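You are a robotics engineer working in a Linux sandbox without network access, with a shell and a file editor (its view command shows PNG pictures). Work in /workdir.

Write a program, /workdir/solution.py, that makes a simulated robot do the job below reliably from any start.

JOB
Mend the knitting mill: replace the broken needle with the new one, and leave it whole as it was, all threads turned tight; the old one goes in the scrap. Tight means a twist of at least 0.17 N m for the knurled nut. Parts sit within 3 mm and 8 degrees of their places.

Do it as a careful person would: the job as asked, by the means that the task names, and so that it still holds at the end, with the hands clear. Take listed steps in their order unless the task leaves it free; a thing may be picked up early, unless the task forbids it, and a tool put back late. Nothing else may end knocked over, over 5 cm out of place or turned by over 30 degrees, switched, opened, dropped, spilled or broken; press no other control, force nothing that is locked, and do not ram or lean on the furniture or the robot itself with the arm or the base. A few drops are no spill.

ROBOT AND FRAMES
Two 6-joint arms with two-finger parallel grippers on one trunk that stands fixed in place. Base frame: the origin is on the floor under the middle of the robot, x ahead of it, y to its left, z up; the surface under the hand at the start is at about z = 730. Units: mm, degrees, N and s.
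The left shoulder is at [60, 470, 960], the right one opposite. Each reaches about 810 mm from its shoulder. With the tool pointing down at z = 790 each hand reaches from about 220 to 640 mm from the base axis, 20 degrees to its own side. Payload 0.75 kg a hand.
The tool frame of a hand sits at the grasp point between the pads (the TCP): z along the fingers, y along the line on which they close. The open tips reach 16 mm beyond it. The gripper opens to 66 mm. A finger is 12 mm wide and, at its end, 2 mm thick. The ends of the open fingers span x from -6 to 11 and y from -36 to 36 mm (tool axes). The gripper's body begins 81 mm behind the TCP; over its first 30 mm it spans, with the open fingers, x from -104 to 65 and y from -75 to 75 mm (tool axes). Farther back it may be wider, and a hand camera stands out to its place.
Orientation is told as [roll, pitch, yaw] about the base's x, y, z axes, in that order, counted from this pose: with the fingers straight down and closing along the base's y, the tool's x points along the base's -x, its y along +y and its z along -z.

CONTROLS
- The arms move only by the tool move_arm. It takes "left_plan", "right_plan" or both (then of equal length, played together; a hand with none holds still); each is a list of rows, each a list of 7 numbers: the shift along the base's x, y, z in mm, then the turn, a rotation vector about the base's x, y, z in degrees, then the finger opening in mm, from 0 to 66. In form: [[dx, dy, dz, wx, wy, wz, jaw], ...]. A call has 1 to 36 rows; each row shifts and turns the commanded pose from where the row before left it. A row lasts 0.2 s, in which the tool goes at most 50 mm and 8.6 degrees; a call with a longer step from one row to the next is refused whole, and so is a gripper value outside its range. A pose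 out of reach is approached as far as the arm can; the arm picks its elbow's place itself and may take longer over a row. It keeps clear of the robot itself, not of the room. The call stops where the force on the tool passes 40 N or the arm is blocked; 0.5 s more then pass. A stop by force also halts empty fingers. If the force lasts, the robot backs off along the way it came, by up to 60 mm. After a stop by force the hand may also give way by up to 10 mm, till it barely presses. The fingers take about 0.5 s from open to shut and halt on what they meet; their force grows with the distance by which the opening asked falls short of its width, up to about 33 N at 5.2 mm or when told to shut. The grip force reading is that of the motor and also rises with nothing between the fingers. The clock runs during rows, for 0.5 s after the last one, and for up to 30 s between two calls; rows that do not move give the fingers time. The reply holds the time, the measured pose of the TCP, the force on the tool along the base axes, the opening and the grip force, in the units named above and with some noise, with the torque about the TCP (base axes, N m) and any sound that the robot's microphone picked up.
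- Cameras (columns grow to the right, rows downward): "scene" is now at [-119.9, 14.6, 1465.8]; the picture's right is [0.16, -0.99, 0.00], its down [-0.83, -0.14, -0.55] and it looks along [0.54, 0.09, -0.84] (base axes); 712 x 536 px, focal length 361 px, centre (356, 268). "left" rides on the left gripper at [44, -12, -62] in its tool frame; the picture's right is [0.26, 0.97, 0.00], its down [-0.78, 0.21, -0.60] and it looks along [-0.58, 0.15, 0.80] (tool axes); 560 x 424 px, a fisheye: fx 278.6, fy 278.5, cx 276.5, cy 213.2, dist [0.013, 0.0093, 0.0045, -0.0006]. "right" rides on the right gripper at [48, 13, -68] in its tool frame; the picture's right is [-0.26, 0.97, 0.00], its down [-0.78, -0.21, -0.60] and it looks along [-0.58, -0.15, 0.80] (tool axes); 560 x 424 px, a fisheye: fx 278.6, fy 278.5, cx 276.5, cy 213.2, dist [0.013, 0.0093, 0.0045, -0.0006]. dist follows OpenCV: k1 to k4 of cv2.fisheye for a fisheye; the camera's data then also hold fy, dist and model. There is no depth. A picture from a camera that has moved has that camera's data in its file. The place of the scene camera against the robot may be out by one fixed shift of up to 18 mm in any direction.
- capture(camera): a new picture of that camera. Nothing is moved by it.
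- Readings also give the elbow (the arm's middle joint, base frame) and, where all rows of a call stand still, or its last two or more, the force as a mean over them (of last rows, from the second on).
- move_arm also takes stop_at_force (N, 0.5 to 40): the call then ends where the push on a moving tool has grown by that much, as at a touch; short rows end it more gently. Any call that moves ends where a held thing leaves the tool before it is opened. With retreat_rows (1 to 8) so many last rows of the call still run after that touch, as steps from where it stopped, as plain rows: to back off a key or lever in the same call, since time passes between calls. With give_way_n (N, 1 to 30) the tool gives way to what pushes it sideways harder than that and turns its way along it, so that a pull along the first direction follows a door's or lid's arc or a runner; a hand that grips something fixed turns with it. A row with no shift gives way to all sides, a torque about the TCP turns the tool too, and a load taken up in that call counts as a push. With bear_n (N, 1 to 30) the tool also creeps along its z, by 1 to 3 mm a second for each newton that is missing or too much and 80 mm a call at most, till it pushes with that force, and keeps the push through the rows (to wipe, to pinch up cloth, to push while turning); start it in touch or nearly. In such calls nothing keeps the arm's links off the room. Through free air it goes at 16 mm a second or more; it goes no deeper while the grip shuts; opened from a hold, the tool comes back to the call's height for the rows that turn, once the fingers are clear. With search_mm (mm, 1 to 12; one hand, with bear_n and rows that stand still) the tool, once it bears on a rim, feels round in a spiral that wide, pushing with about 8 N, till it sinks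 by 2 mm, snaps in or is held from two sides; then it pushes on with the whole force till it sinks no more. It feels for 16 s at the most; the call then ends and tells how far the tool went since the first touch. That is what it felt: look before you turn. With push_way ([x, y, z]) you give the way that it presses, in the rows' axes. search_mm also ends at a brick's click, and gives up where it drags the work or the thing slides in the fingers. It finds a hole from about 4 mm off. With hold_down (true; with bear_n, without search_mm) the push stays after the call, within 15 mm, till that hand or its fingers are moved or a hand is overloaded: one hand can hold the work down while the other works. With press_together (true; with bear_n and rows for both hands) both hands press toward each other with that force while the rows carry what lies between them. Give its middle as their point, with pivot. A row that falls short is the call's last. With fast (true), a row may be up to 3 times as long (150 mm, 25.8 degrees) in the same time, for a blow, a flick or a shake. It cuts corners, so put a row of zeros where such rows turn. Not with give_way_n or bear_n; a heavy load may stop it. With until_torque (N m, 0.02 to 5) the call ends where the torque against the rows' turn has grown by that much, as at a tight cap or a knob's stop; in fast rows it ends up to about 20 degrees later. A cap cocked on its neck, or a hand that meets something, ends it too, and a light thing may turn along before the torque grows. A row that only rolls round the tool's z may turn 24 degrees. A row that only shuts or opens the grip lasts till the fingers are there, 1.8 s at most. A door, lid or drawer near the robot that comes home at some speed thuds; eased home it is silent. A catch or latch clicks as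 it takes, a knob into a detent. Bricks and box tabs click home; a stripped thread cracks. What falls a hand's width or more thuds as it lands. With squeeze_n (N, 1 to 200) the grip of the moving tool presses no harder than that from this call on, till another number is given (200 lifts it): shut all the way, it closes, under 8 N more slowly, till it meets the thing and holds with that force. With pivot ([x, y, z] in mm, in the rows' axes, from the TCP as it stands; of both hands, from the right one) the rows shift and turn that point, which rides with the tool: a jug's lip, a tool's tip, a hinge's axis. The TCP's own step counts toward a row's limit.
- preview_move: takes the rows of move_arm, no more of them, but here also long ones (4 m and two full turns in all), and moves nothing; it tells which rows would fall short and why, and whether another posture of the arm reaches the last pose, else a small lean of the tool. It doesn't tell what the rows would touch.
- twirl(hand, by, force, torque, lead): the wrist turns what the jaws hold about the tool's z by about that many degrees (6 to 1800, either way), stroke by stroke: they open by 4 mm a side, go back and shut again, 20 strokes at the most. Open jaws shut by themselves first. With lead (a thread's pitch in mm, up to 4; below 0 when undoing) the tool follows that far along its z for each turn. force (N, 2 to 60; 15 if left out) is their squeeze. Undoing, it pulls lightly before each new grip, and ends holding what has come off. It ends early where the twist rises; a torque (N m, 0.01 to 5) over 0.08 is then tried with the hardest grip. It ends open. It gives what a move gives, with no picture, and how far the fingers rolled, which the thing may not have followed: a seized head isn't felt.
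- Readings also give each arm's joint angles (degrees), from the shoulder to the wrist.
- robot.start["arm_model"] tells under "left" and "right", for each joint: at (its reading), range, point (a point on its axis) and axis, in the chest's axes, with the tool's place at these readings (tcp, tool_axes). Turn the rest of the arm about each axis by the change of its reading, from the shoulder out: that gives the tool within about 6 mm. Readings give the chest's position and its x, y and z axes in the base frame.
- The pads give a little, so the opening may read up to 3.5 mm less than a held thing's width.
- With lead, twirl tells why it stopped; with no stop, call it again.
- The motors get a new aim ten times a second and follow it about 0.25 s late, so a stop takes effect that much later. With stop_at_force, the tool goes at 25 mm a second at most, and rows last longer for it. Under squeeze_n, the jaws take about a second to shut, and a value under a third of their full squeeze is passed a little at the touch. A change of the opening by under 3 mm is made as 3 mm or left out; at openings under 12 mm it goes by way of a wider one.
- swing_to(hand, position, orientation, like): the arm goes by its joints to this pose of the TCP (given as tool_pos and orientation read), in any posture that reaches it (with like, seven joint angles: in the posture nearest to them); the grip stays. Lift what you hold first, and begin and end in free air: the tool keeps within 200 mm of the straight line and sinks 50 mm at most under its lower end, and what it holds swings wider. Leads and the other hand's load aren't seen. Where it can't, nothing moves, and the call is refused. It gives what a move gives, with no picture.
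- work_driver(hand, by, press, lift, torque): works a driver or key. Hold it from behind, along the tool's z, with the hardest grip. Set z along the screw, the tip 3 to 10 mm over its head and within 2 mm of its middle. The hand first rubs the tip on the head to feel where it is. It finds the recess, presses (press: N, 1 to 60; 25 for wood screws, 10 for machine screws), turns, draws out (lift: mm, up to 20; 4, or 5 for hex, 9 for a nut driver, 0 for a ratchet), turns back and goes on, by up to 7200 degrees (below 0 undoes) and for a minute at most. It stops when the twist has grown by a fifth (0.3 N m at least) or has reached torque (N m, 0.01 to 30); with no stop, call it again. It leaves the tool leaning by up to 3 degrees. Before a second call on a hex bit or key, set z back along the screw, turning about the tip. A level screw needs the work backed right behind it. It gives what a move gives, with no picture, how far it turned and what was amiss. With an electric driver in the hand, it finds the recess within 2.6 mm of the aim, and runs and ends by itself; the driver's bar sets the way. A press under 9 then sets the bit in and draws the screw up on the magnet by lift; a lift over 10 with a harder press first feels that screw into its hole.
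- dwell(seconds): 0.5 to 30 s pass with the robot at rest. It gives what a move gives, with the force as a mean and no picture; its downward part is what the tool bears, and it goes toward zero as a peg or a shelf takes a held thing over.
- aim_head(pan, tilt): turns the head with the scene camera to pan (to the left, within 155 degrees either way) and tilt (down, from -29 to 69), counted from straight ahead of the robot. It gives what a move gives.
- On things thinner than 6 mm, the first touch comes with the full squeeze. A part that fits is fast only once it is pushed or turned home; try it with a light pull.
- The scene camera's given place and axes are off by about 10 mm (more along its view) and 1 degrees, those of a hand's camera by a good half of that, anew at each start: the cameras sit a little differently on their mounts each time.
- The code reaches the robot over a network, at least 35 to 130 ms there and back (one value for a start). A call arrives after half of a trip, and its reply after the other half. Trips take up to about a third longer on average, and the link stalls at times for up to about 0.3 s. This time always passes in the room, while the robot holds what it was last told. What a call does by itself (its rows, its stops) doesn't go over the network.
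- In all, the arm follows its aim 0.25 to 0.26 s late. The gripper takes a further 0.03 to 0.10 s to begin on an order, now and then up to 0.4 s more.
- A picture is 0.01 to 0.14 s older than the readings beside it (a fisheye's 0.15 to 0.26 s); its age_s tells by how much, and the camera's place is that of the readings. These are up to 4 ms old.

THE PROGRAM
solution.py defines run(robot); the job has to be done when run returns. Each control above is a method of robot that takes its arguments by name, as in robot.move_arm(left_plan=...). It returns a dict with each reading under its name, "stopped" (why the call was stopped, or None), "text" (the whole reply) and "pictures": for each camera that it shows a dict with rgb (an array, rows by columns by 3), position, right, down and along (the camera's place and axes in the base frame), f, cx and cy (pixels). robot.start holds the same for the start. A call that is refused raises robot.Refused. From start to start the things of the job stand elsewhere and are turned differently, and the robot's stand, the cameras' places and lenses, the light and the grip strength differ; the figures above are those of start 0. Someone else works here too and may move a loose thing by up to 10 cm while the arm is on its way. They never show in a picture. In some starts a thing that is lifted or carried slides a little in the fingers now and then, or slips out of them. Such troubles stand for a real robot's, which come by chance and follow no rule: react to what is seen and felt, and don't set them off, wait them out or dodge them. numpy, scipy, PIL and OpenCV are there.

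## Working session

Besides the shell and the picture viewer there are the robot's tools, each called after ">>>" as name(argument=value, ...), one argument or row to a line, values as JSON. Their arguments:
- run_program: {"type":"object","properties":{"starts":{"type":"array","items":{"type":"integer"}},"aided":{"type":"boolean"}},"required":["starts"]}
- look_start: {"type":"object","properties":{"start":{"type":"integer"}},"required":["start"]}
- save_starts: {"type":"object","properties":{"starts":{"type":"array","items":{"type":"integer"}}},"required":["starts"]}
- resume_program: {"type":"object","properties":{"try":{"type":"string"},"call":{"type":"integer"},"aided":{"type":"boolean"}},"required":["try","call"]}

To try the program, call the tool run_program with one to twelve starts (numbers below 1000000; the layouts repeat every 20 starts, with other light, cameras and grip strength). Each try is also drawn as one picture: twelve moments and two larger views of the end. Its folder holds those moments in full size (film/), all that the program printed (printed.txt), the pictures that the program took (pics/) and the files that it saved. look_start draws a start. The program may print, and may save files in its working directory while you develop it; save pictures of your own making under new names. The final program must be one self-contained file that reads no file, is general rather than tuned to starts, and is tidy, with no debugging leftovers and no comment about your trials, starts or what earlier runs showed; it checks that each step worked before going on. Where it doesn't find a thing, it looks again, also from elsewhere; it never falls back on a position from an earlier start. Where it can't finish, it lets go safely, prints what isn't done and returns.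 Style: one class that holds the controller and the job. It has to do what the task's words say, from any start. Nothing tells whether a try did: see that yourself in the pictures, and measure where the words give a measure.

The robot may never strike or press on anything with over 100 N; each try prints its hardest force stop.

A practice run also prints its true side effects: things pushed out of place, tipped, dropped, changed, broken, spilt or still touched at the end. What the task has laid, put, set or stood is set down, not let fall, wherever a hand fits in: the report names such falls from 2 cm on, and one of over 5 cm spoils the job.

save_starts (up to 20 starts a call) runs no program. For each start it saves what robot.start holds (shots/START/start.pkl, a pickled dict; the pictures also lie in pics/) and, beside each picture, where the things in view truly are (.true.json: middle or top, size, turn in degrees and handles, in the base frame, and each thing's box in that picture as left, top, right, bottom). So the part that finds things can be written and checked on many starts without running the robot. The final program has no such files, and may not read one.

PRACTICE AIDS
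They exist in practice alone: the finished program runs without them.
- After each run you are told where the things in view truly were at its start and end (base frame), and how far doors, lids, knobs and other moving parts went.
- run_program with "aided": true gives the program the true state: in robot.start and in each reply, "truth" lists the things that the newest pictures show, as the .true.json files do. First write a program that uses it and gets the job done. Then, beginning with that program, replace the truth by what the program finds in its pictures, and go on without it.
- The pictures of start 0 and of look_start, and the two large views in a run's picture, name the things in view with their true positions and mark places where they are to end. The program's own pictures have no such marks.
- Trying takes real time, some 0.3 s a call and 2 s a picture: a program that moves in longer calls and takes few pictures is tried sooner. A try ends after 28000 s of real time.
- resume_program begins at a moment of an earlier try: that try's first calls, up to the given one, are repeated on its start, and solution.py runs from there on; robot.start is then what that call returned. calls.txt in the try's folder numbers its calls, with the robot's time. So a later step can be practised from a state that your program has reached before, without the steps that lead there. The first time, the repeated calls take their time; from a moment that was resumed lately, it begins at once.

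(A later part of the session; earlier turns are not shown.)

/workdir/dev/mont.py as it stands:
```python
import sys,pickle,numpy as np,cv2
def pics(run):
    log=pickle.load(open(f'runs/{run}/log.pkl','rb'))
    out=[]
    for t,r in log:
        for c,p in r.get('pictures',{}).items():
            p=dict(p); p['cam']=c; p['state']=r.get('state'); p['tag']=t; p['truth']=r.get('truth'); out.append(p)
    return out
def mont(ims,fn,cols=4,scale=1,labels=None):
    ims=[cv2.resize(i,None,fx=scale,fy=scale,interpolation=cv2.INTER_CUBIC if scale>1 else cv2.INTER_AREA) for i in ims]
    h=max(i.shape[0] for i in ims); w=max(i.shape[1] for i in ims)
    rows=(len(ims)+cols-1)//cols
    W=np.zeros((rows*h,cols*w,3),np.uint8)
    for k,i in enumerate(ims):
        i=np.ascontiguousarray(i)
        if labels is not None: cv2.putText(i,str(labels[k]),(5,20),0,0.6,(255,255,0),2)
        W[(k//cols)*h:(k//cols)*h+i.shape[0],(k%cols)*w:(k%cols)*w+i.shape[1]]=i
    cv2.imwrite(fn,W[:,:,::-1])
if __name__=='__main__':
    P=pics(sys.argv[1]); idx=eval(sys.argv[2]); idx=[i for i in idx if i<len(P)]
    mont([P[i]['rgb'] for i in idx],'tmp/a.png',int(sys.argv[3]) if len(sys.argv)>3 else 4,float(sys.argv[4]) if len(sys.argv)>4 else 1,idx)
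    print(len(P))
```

View /workdir/tmp/a.png

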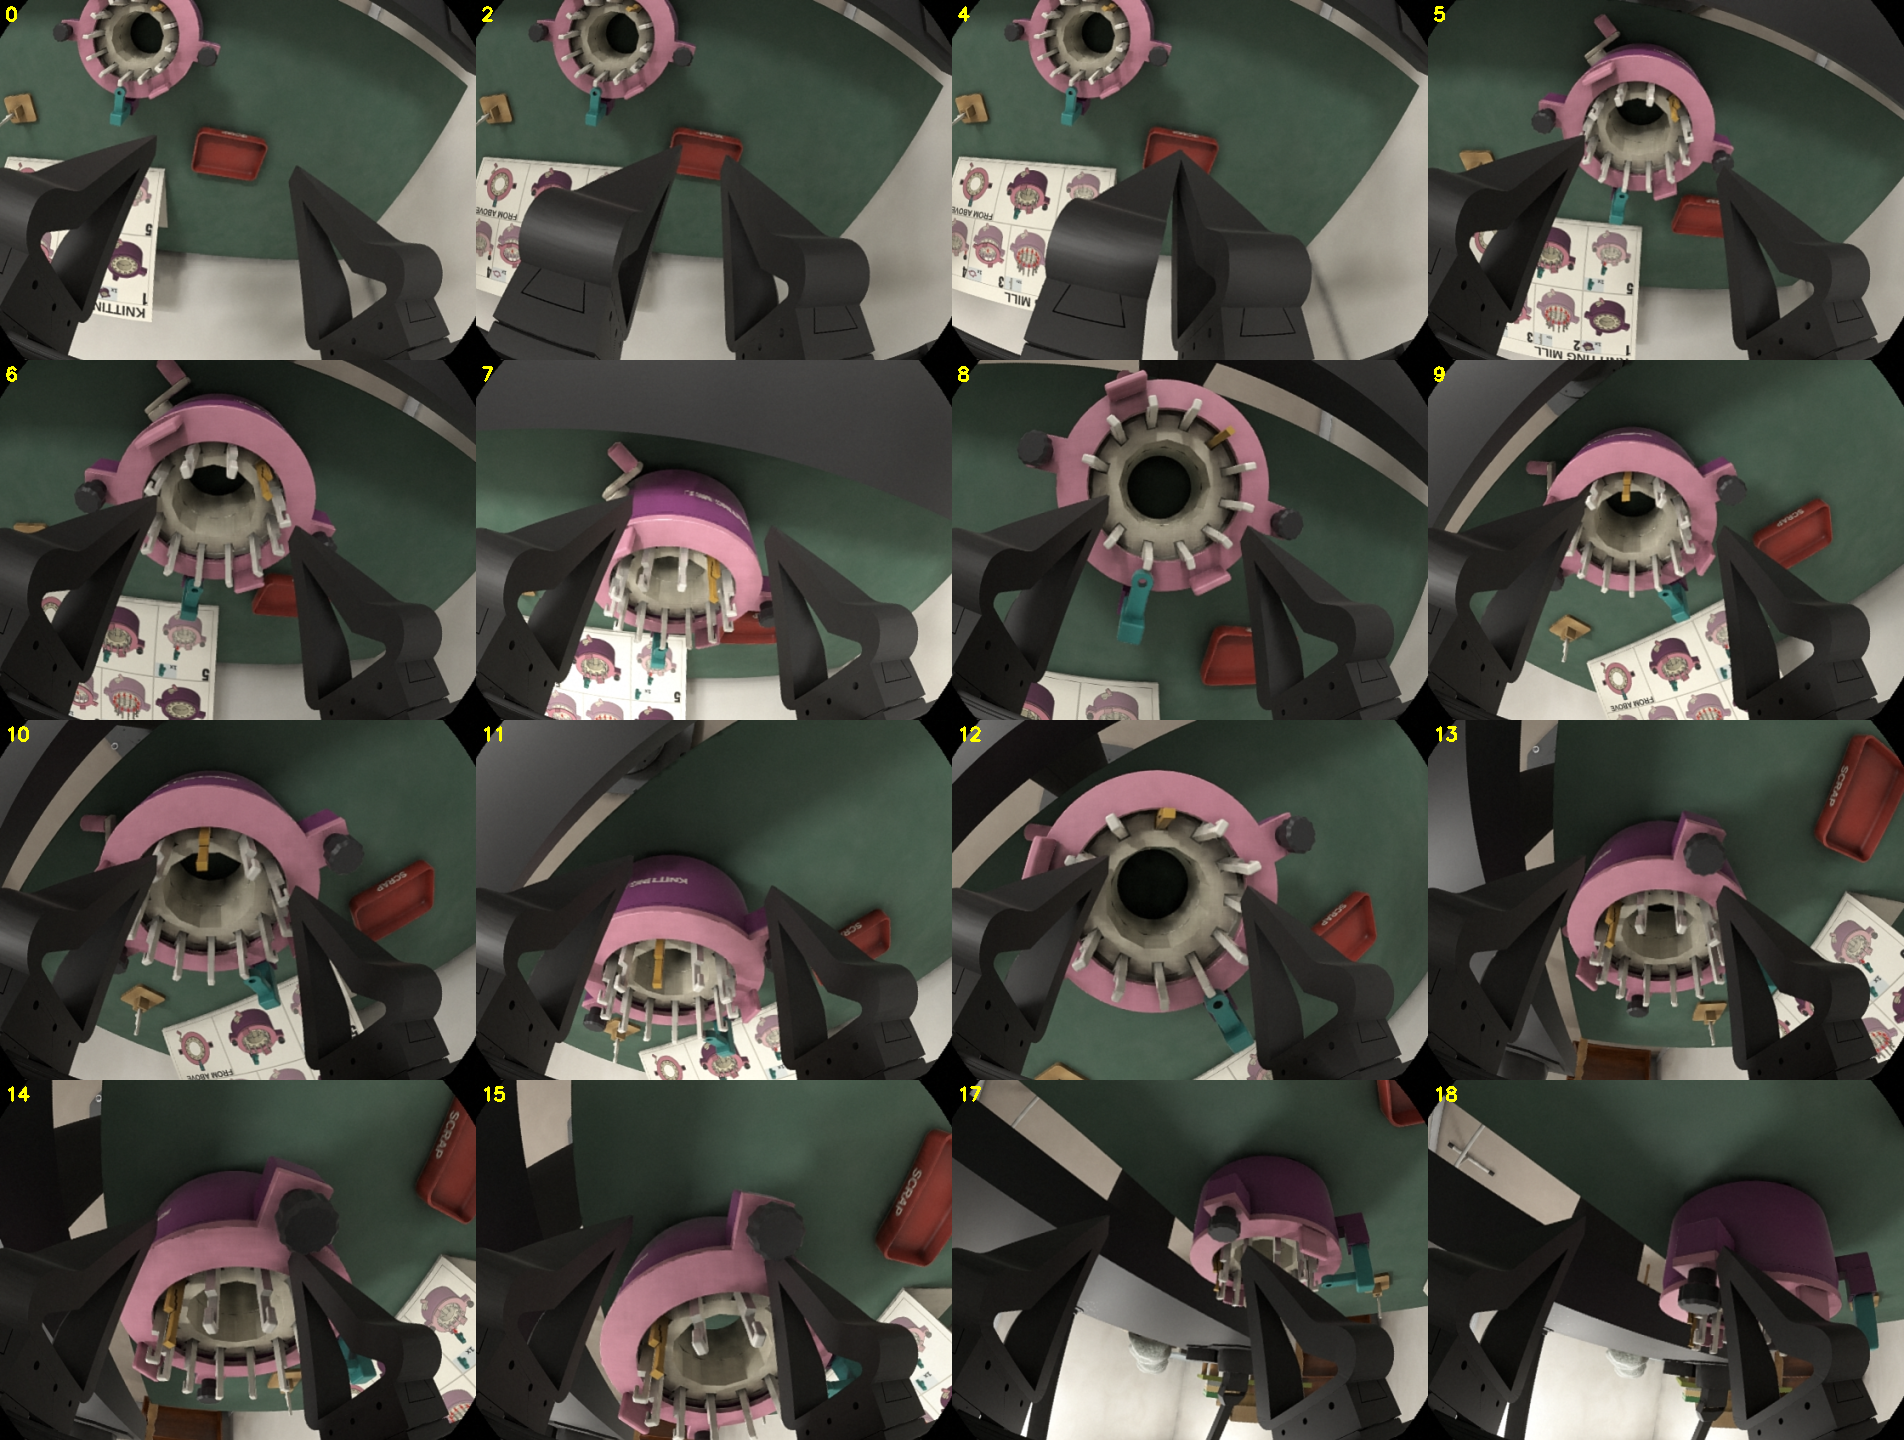

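```bash
cd /workdir; python3 - <<'EOF'
import sys; sys.path.insert(0,'dev')
from mont import *
P=pics('003_start0')
mont([P[8]['rgb'][0:345,60:440],P[12]['rgb'][40:385,70:450][:, :],P[18]['rgb'][80:424,180:560][::-1,::-1],P[11]['rgb'][80:424,60:440][::-1,::-1]],'tmp/a.png',2,2.5)
mont([P[i]['rgb'][::-1,::-1] for i in (19,20,23,24,40,41,42,44,46,48,49,50)],'tmp/b.png',4,0.85,(19,20,23,24,40,41,42,44,46,48,49,50))
EOF
```

```text
(no output)
```

View /workdir/tmp/a.png

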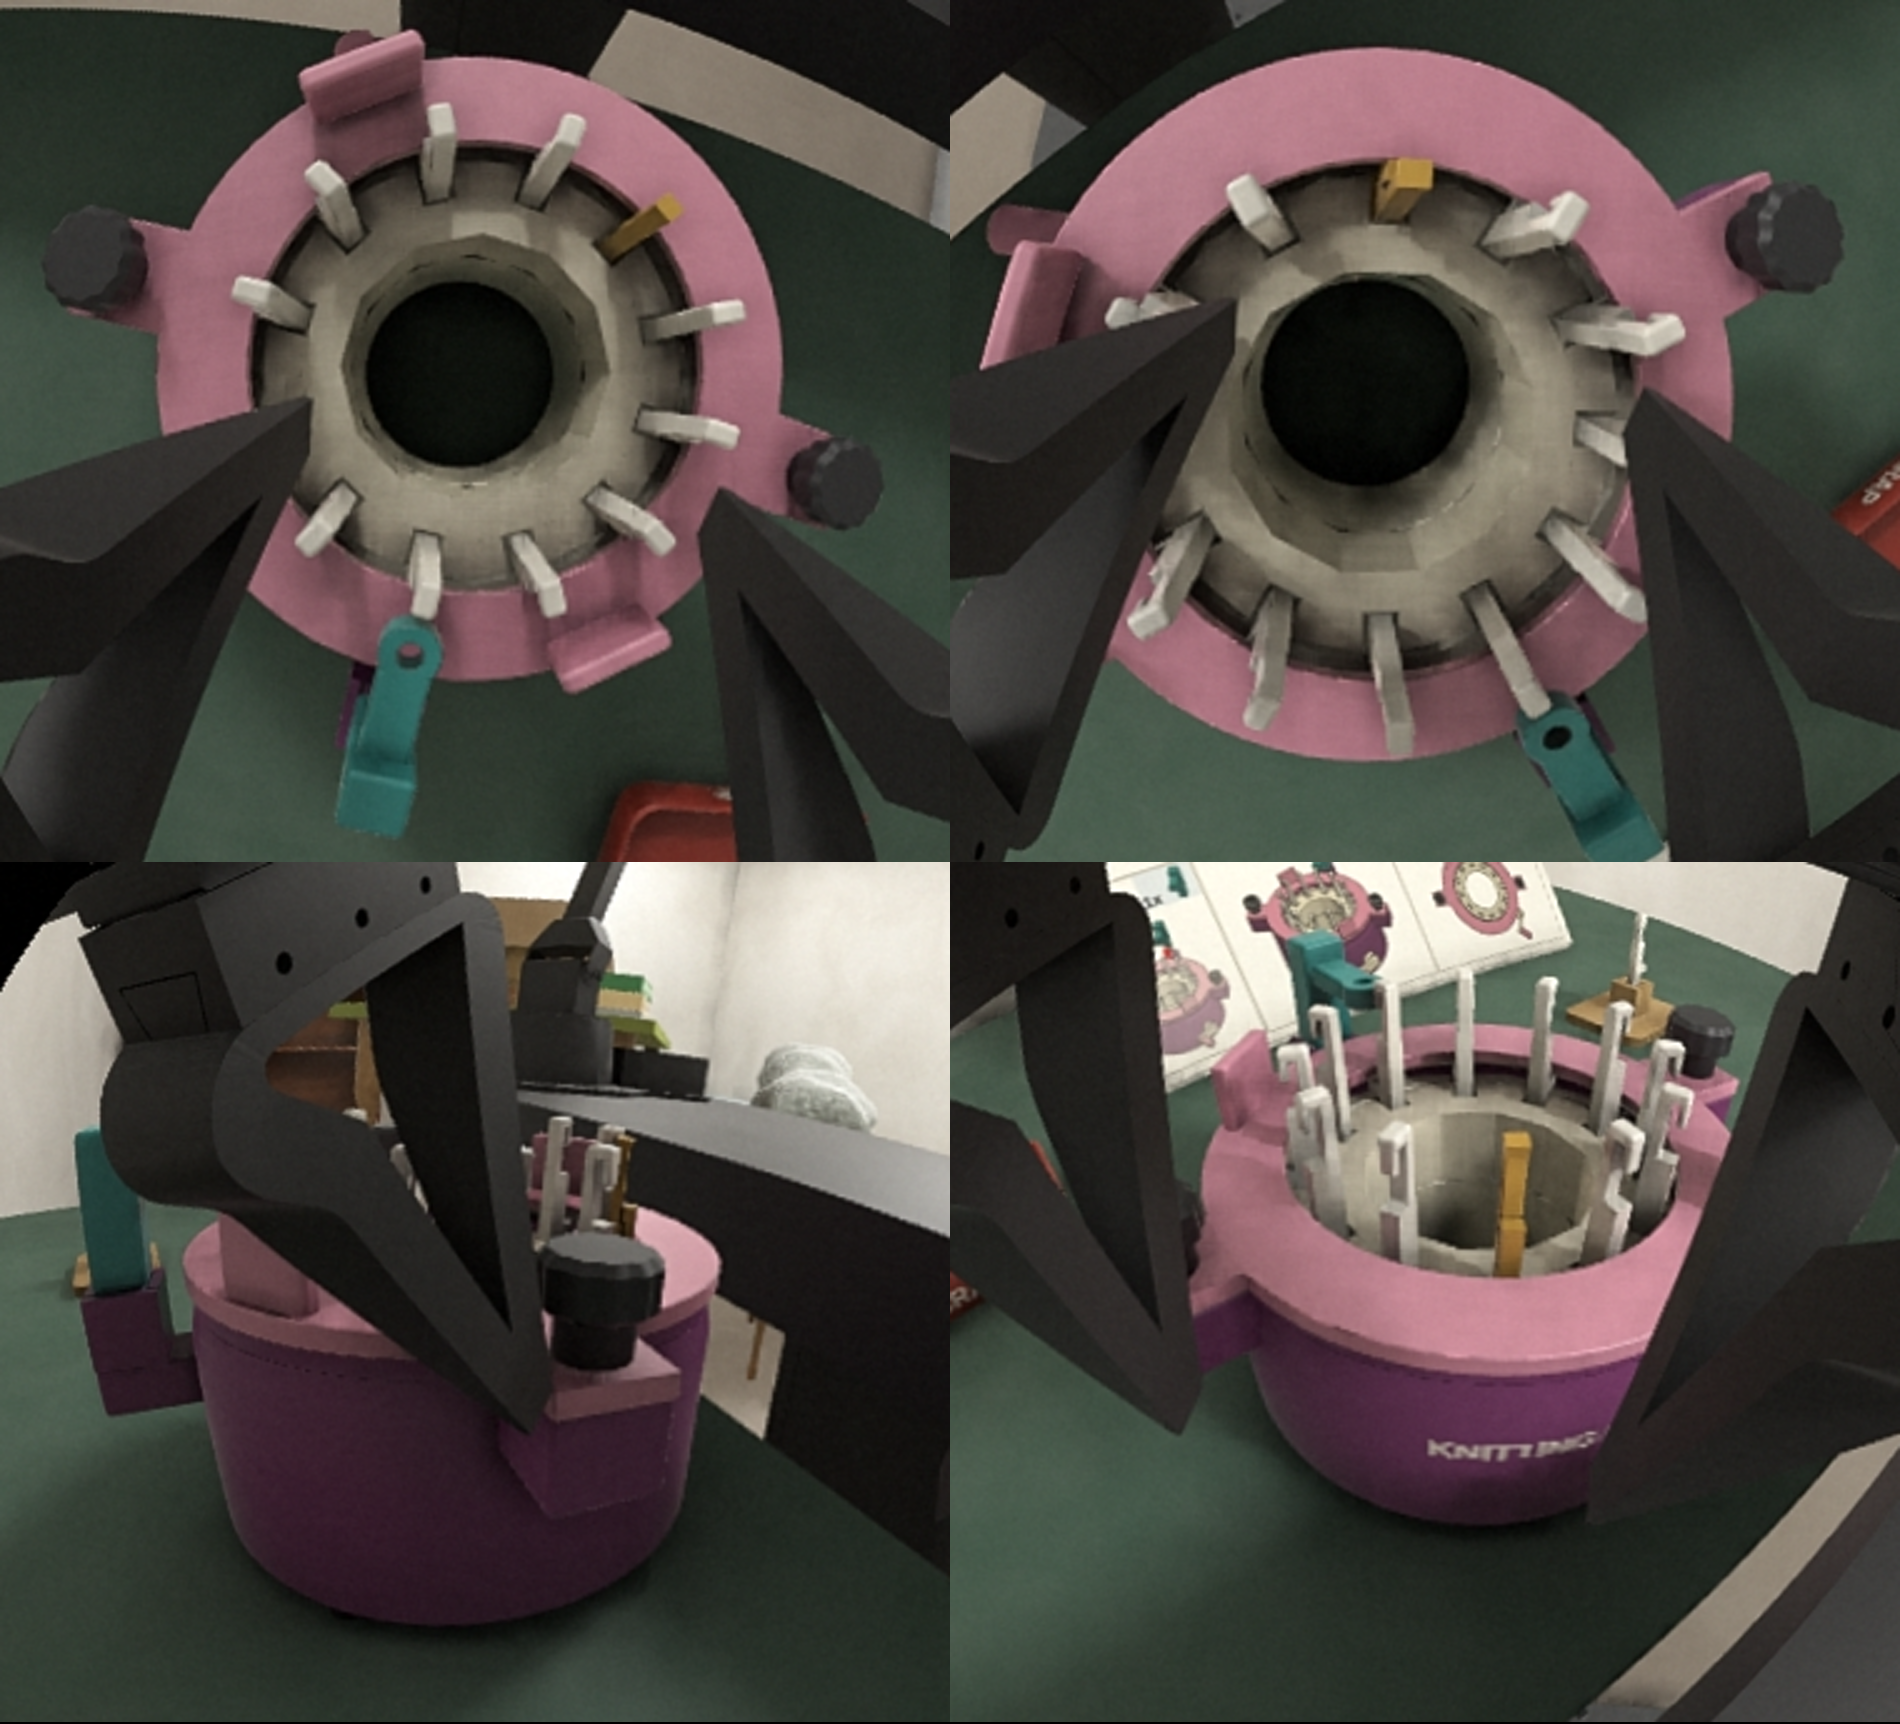

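View /workdir/tmp/b.png

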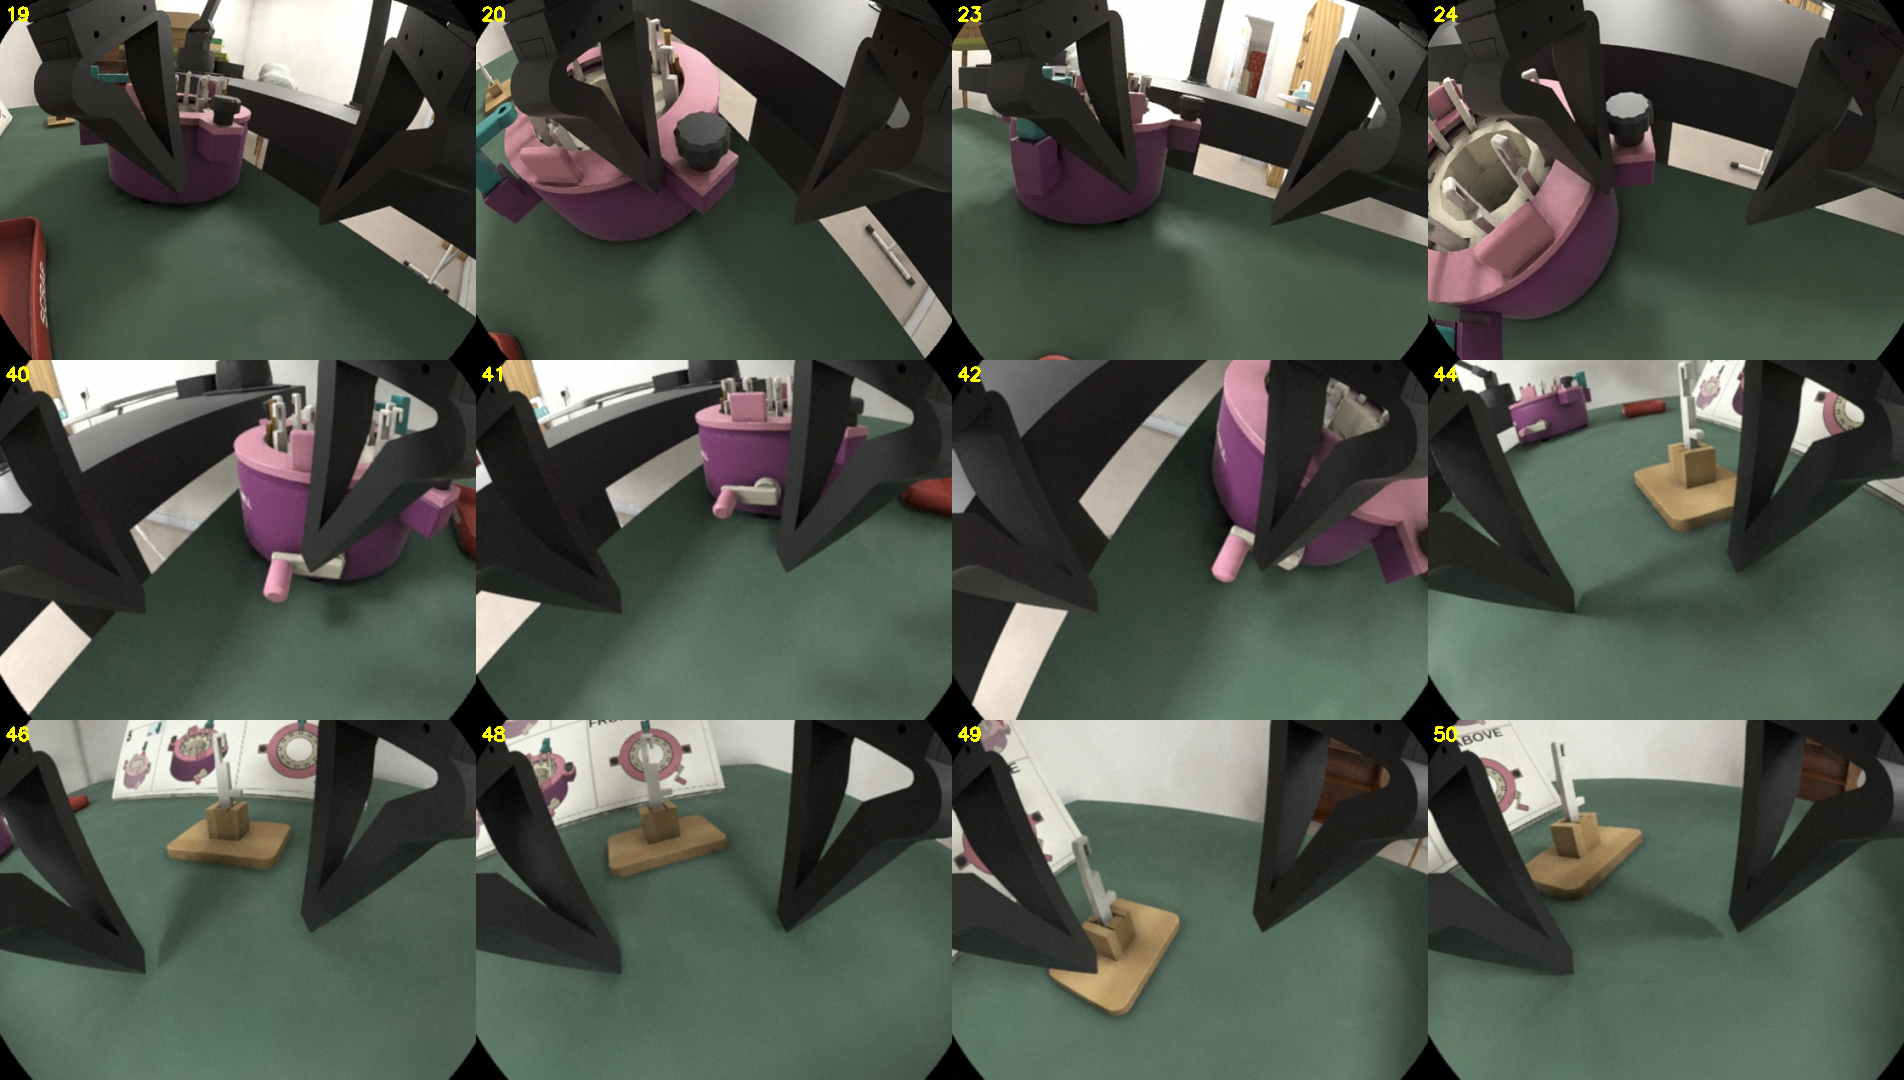

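```bash
cd /workdir; python3 - <<'EOF'
import sys; sys.path.insert(0,'dev')
from mont import *
P=pics('003_start0')
g=lambda a:(255*(a/255.)**0.55).astype(np.uint8)
mont([g(P[i]['rgb']) for i in (0,1,3,47)],'tmp/a.png',2,1.7)
EOF
```

```text
(no output)
```

View /workdir/tmp/a.png

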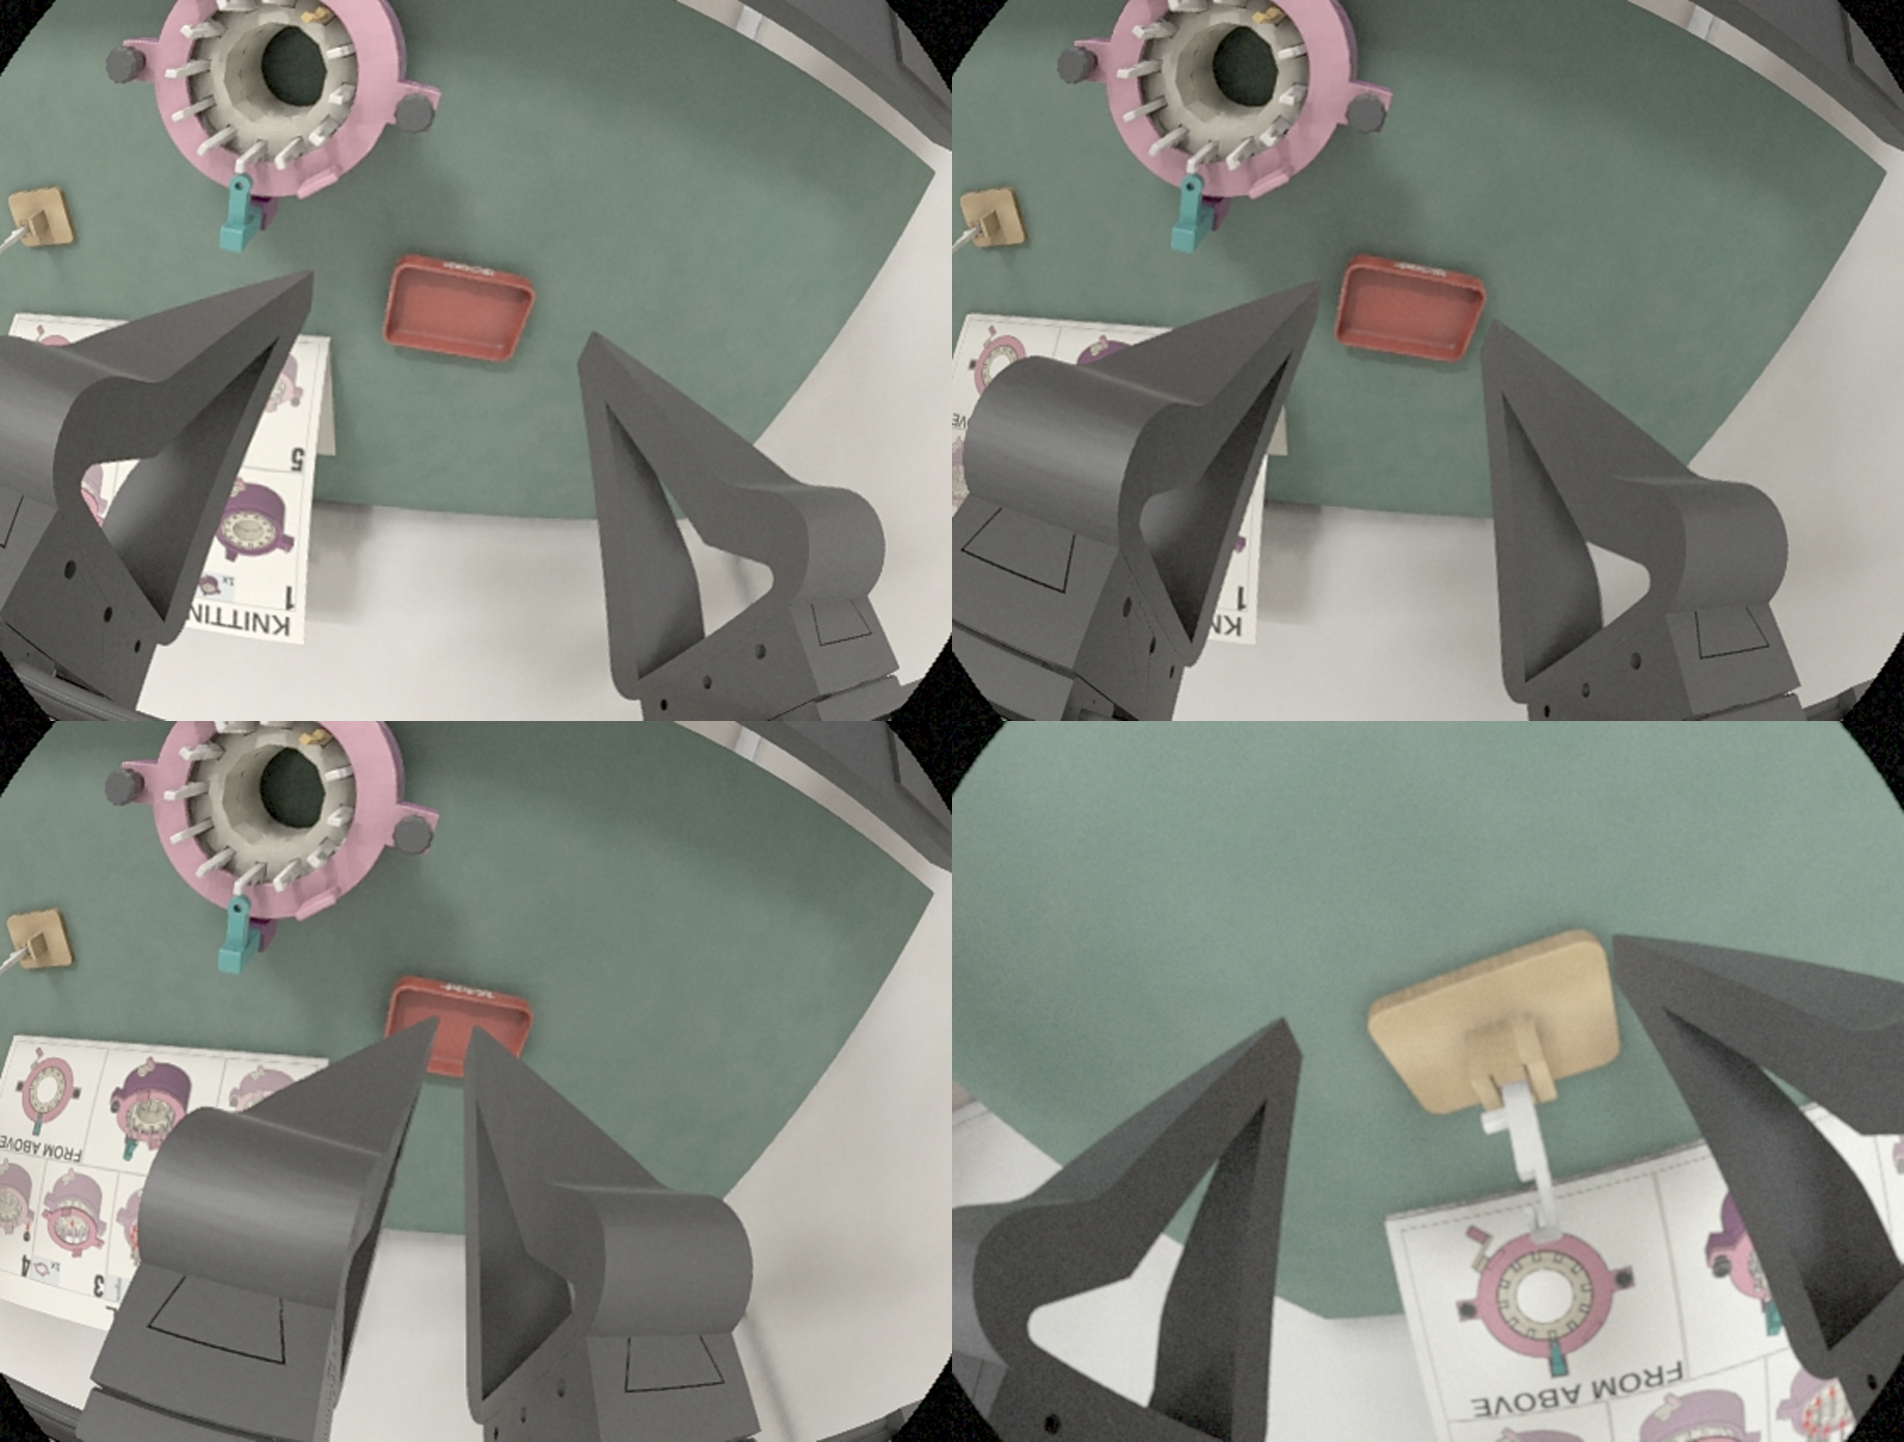

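```bash
cd /workdir; cat > dev/base.py <<'EOF'
import numpy as np, pickle, time
from scipy.spatial.transform import Rotation as Rot
R0=np.diag([-1.,1,-1])
def rpy2R(o): return Rot.from_euler('xyz',o,degrees=True).as_matrix()@R0
def Rz(a): return Rot.from_euler('z',a,degrees=True).as_matrix()
def Ry(a): return Rot.from_euler('y',a,degrees=True).as_matrix()
def Rv(v): return Rot.from_rotvec(v,degrees=True).as_matrix()
L1,L2,L3,A1=305.94,300.,199.7,11.31
SH={'left':np.array([60,470,960.]),'right':np.array([60,-470,960.])}
def ik(h,p,R):
    w=p-L3*R[:,2]-SH[h]; hd=np.degrees(np.arctan2(w[1],w[0])); r=np.hypot(w[0],w[1]); D=np.linalg.norm(w)
    c=(D*D-L1*L1-L2*L2)/(2*L1*L2)
    if abs(c)>1: return None
    b=np.arccos(c); a1=np.arctan2(r,w[2])-np.arctan2(L2*np.sin(b),L1+L2*c)
    q2=np.degrees(a1)-A1; q4=np.degrees(b)+A1
    e=Rot.from_matrix((Rz(hd)@Ry(q2+q4)).T@R).as_euler('ZYZ',degrees=True)
    return np.array([hd,q2,q4,*e])
def fk(h,q):
    Rh=Rz(q[0]); w=SH[h]+Rh@(L1*Ry(q[1]+A1)[:,2]+L2*Ry(q[1]+q[2])[:,2])
    R=Rh@Ry(q[1]+q[2])@Rz(q[3])@Ry(q[4])@Rz(q[5])
    return w+L3*R[:,2],R
def ok(h,p,R):
    q=ik(h,p,R)
    return q is not None and q[2]>28 and q[1]<66 and 8<q[4]<121 and abs(q[5])<168 and abs(q[3])<120
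class Dev:
    def __init__(s,robot):
        s.r=robot; s.log=[]; s.last=robot.start
        s.cmd={h:[np.array(s.last[h+'_tool_pos']),rpy2R(s.last[h+'_orientation']),66.] for h in('left','right')}
        s.truth=robot.start.get('truth')
    def rec(s,tag,r):
        r=dict(r); r['cmd']={h:list(v) for h,v in s.cmd.items()}
        if 't' in r: s.last=r
        s.log.append((tag,r)); return r
    def show(s,h,tag=''):
        r=s.last
        print(tag,h,r['t'],'cmd',np.round(s.cmd[h][0],1),'pos',r[h+'_tool_pos'],r[h+'_orientation'],'F',r[h+'_contact_force'],'M',r[h+'_moment'],'o',r[h+'_opening'],r[h+'_finger_force'],r['stopped'])
    def goto(s,h,p=None,R=None,jaw=None,step=30,hold=1,tag='move',n=1,**kw):
        p0,Ra,j=s.cmd[h]
        p=p0 if p is None else np.array(p,float); R=Ra if R is None else R; j=j if jaw is None else jaw
        w=Rot.from_matrix(R@Ra.T).as_rotvec(degrees=True); d=p-p0
        n=int(max(n,np.ceil(np.linalg.norm(d)/step),np.ceil(np.linalg.norm(w)/8)))
        if not all(ok(h,p0+d*k/n,Rv(w*k/n)@Ra) for k in range(1,n+1)):
            print('skip',h,p); return None
        rows=[[*(d/n),*(w/n),j]]*n+[[0,0,0,0,0,0,j]]*hold
        rows=[[float(x) for x in r] for r in rows]
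        s.cmd[h]=[p,R,j]
        while rows:
            r=s.rec(tag,s.r.move_arm(**{h+'_plan':rows[:36]},**kw)); rows=rows[36:]
            if r['stopped'] or 'out of reach' in r['text']:
                print('STOP',r['text']); s.cmd[h]=[np.array(r[h+'_tool_pos']),rpy2R(r[h+'_orientation']),j]; break
        return r
    def cap(s,c,tag='cap'):
        r=s.r.capture(camera=c); r=dict(r); r['state']={k:v for k,v in s.last.items() if k not in('pictures','truth','text')}
        s.rec(tag,r); return r['pictures'][c]
    def save(s): pickle.dump(s.log,open('log.pkl','wb'))
    def thing(s,name): return [t for t in s.truth if t['name']==name]
EOF
cat dev/base.py > solution.py; cat >> solution.py <<'EOF'
def run(robot):
    d=Dev(robot); rng=np.random.default_rng(0)
    ring=d.thing('needle ring')[0]; c=np.array(ring['centre']); 
    d.goto('right',[300,-300,980]); d.goto('left',[300,300,980])
    for h,sg in (('left',1),('right',-1)):
        d.goto(h,[360,sg*300,800],Rz(sg*90)@rpy2R([0,35,0]) if 0 else Rz(-sg*0)@rpy2R([0,38,0]))
        for o in (66,50,36,24,12,0):
            d.goto(h,jaw=o,hold=5); d.cap(h,'finger')
        d.goto(h,[300,sg*300,980],R0,66)
    def view(h,yaw,back,z,tilt=0):
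        R=Rz(yaw)@rpy2R([0,tilt,0])
        p=np.array([c[0],c[1],z])-Rz(yaw)@np.array([back,0,0])
        if d.goto(h,p,R,hold=3): d.cap(h,'mill')
    for h,sg in (('left',1),('right',-1)):
        for yaw in (0,-60,-120,-170,-60,50,100):
            yaw*=sg
            view(h,yaw,40,950); view(h,yaw,10,895); view(h,yaw,90,895); 
            d.goto(h,d.cmd[h][0]*[1,1,0]+[0,0,950])
        d.goto(h,[300,sg*100,950],R0)
        if h=='left':
            for k in range(70):
                p0=np.array([300,100,950.])
                sc=[1,3,8][k%3] if k%10 else 30
                p=d.cmd[h][0]+rng.normal(size=3)*sc*0.6; p+=(p0-p)*0.1*(sc>5)
                d.goto(h,p,Rv(rng.normal(size=3)*sc*0.1)@(R0 if sc>10 else d.cmd[h][1]),hold=0,tag='id')
                if k%7==0:
                    for j in range(3): d.rec('dwell',robot.dwell(seconds=0.5*2**j))
        d.goto(h,[300,sg*300,980],R0)
    c=np.array([473,-269,774.])
    for yaw in (150,100,50,0,-45):
        view('right',yaw,0,860); view('right',yaw,50,800,0);  d.goto('right',d.cmd['right'][0]*[1,1,0]+[0,0,860])
    d.save()
EOF
```

```text
(no output)
```

>>> run_program(
  starts=[0],
  aided=true,
)

```text
start 0: the program ran to its end; ended at 306 s after 247 calls; force stops 0; side effects: none; picture: runs/004_start0/film.png
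truly, at the start (base frame, mm): knitting mill middle [319.0, 18.0, 779.0], turned -95.0 degrees; needle middle [311.0, -35.0, 816.0], turned -95.0 degrees; needle middle [339.0, -30.0, 816.0], turned -65.0 degrees; needle middle [360.0, -12.0, 816.0], turned -35.0 degrees; needle middle [369.0, 14.0, 816.0], turned -5.0 degrees; needle middle [364.0, 42.0, 816.0], turned 25.0 degrees; needle middle [346.0, 63.0, 816.0], turned 55.0 degrees; needle middle [320.0, 72.0, 816.0], turned 85.0 degrees; needle middle [292.0, 67.0, 816.0], turned 115.0 degrees; needle middle [473.0, -269.0, 774.0], turned -82.0 degrees; needle middle [262.0, 23.0, 816.0], turned 175.0 degrees; needle middle [267.0, -5.0, 816.0], turned -155.0 degrees; needle middle [285.0, -26.0, 816.0], turned -125.0 degrees; needle ring middle [315.0, 19.0, 828.0], turned -95.0 degrees; yarn guide middle [397.0, 12.0, 825.0], turned -95.0 degrees; knurled nut middle [323.0, 112.0, 830.0], turned -95.0 degrees
truly, at the end (base frame, mm): knitting mill middle [319.0, 18.0, 779.0], turned -95.0 degrees; needle middle [311.0, -35.0, 816.0], turned -95.0 degrees; needle middle [339.0, -30.0, 816.0], turned -65.0 degrees; needle middle [360.0, -12.0, 816.0], turned -35.0 degrees; needle middle [369.0, 14.0, 816.0], turned -5.0 degrees; needle middle [364.0, 42.0, 816.0], turned 25.0 degrees; needle middle [346.0, 63.0, 816.0], turned 55.0 degrees; needle middle [320.0, 72.0, 816.0], turned 85.0 degrees; needle middle [292.0, 67.0, 816.0], turned 115.0 degrees; needle middle [473.0, -269.0, 774.0], turned -82.0 degrees; needle middle [262.0, 23.0, 816.0], turned 175.0 degrees; needle middle [267.0, -5.0, 816.0], turned -155.0 degrees; needle middle [285.0, -26.0, 816.0], turned -125.0 degrees; needle ring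 middle [315.0, 19.0, 828.0], turned -95.0 degrees; yarn guide middle [397.0, 12.0, 825.0], turned -95.0 degrees; knurled nut middle [323.0, 112.0, 830.0], turned -95.0 degrees
skip left [330.62833599 -69.63269777 895.        ]
skip right [403.63269777   3.37166401 895.        ]
skip right [257.14911513  87.94399988 895.        ]
skip right [321.94592711  58.39231012 950.        ]
skip right [330.62833599 107.63269777 895.        ]
```

```bash
cd /workdir; ls runs
```

```text
002_start0
003_start0
004_start0
```

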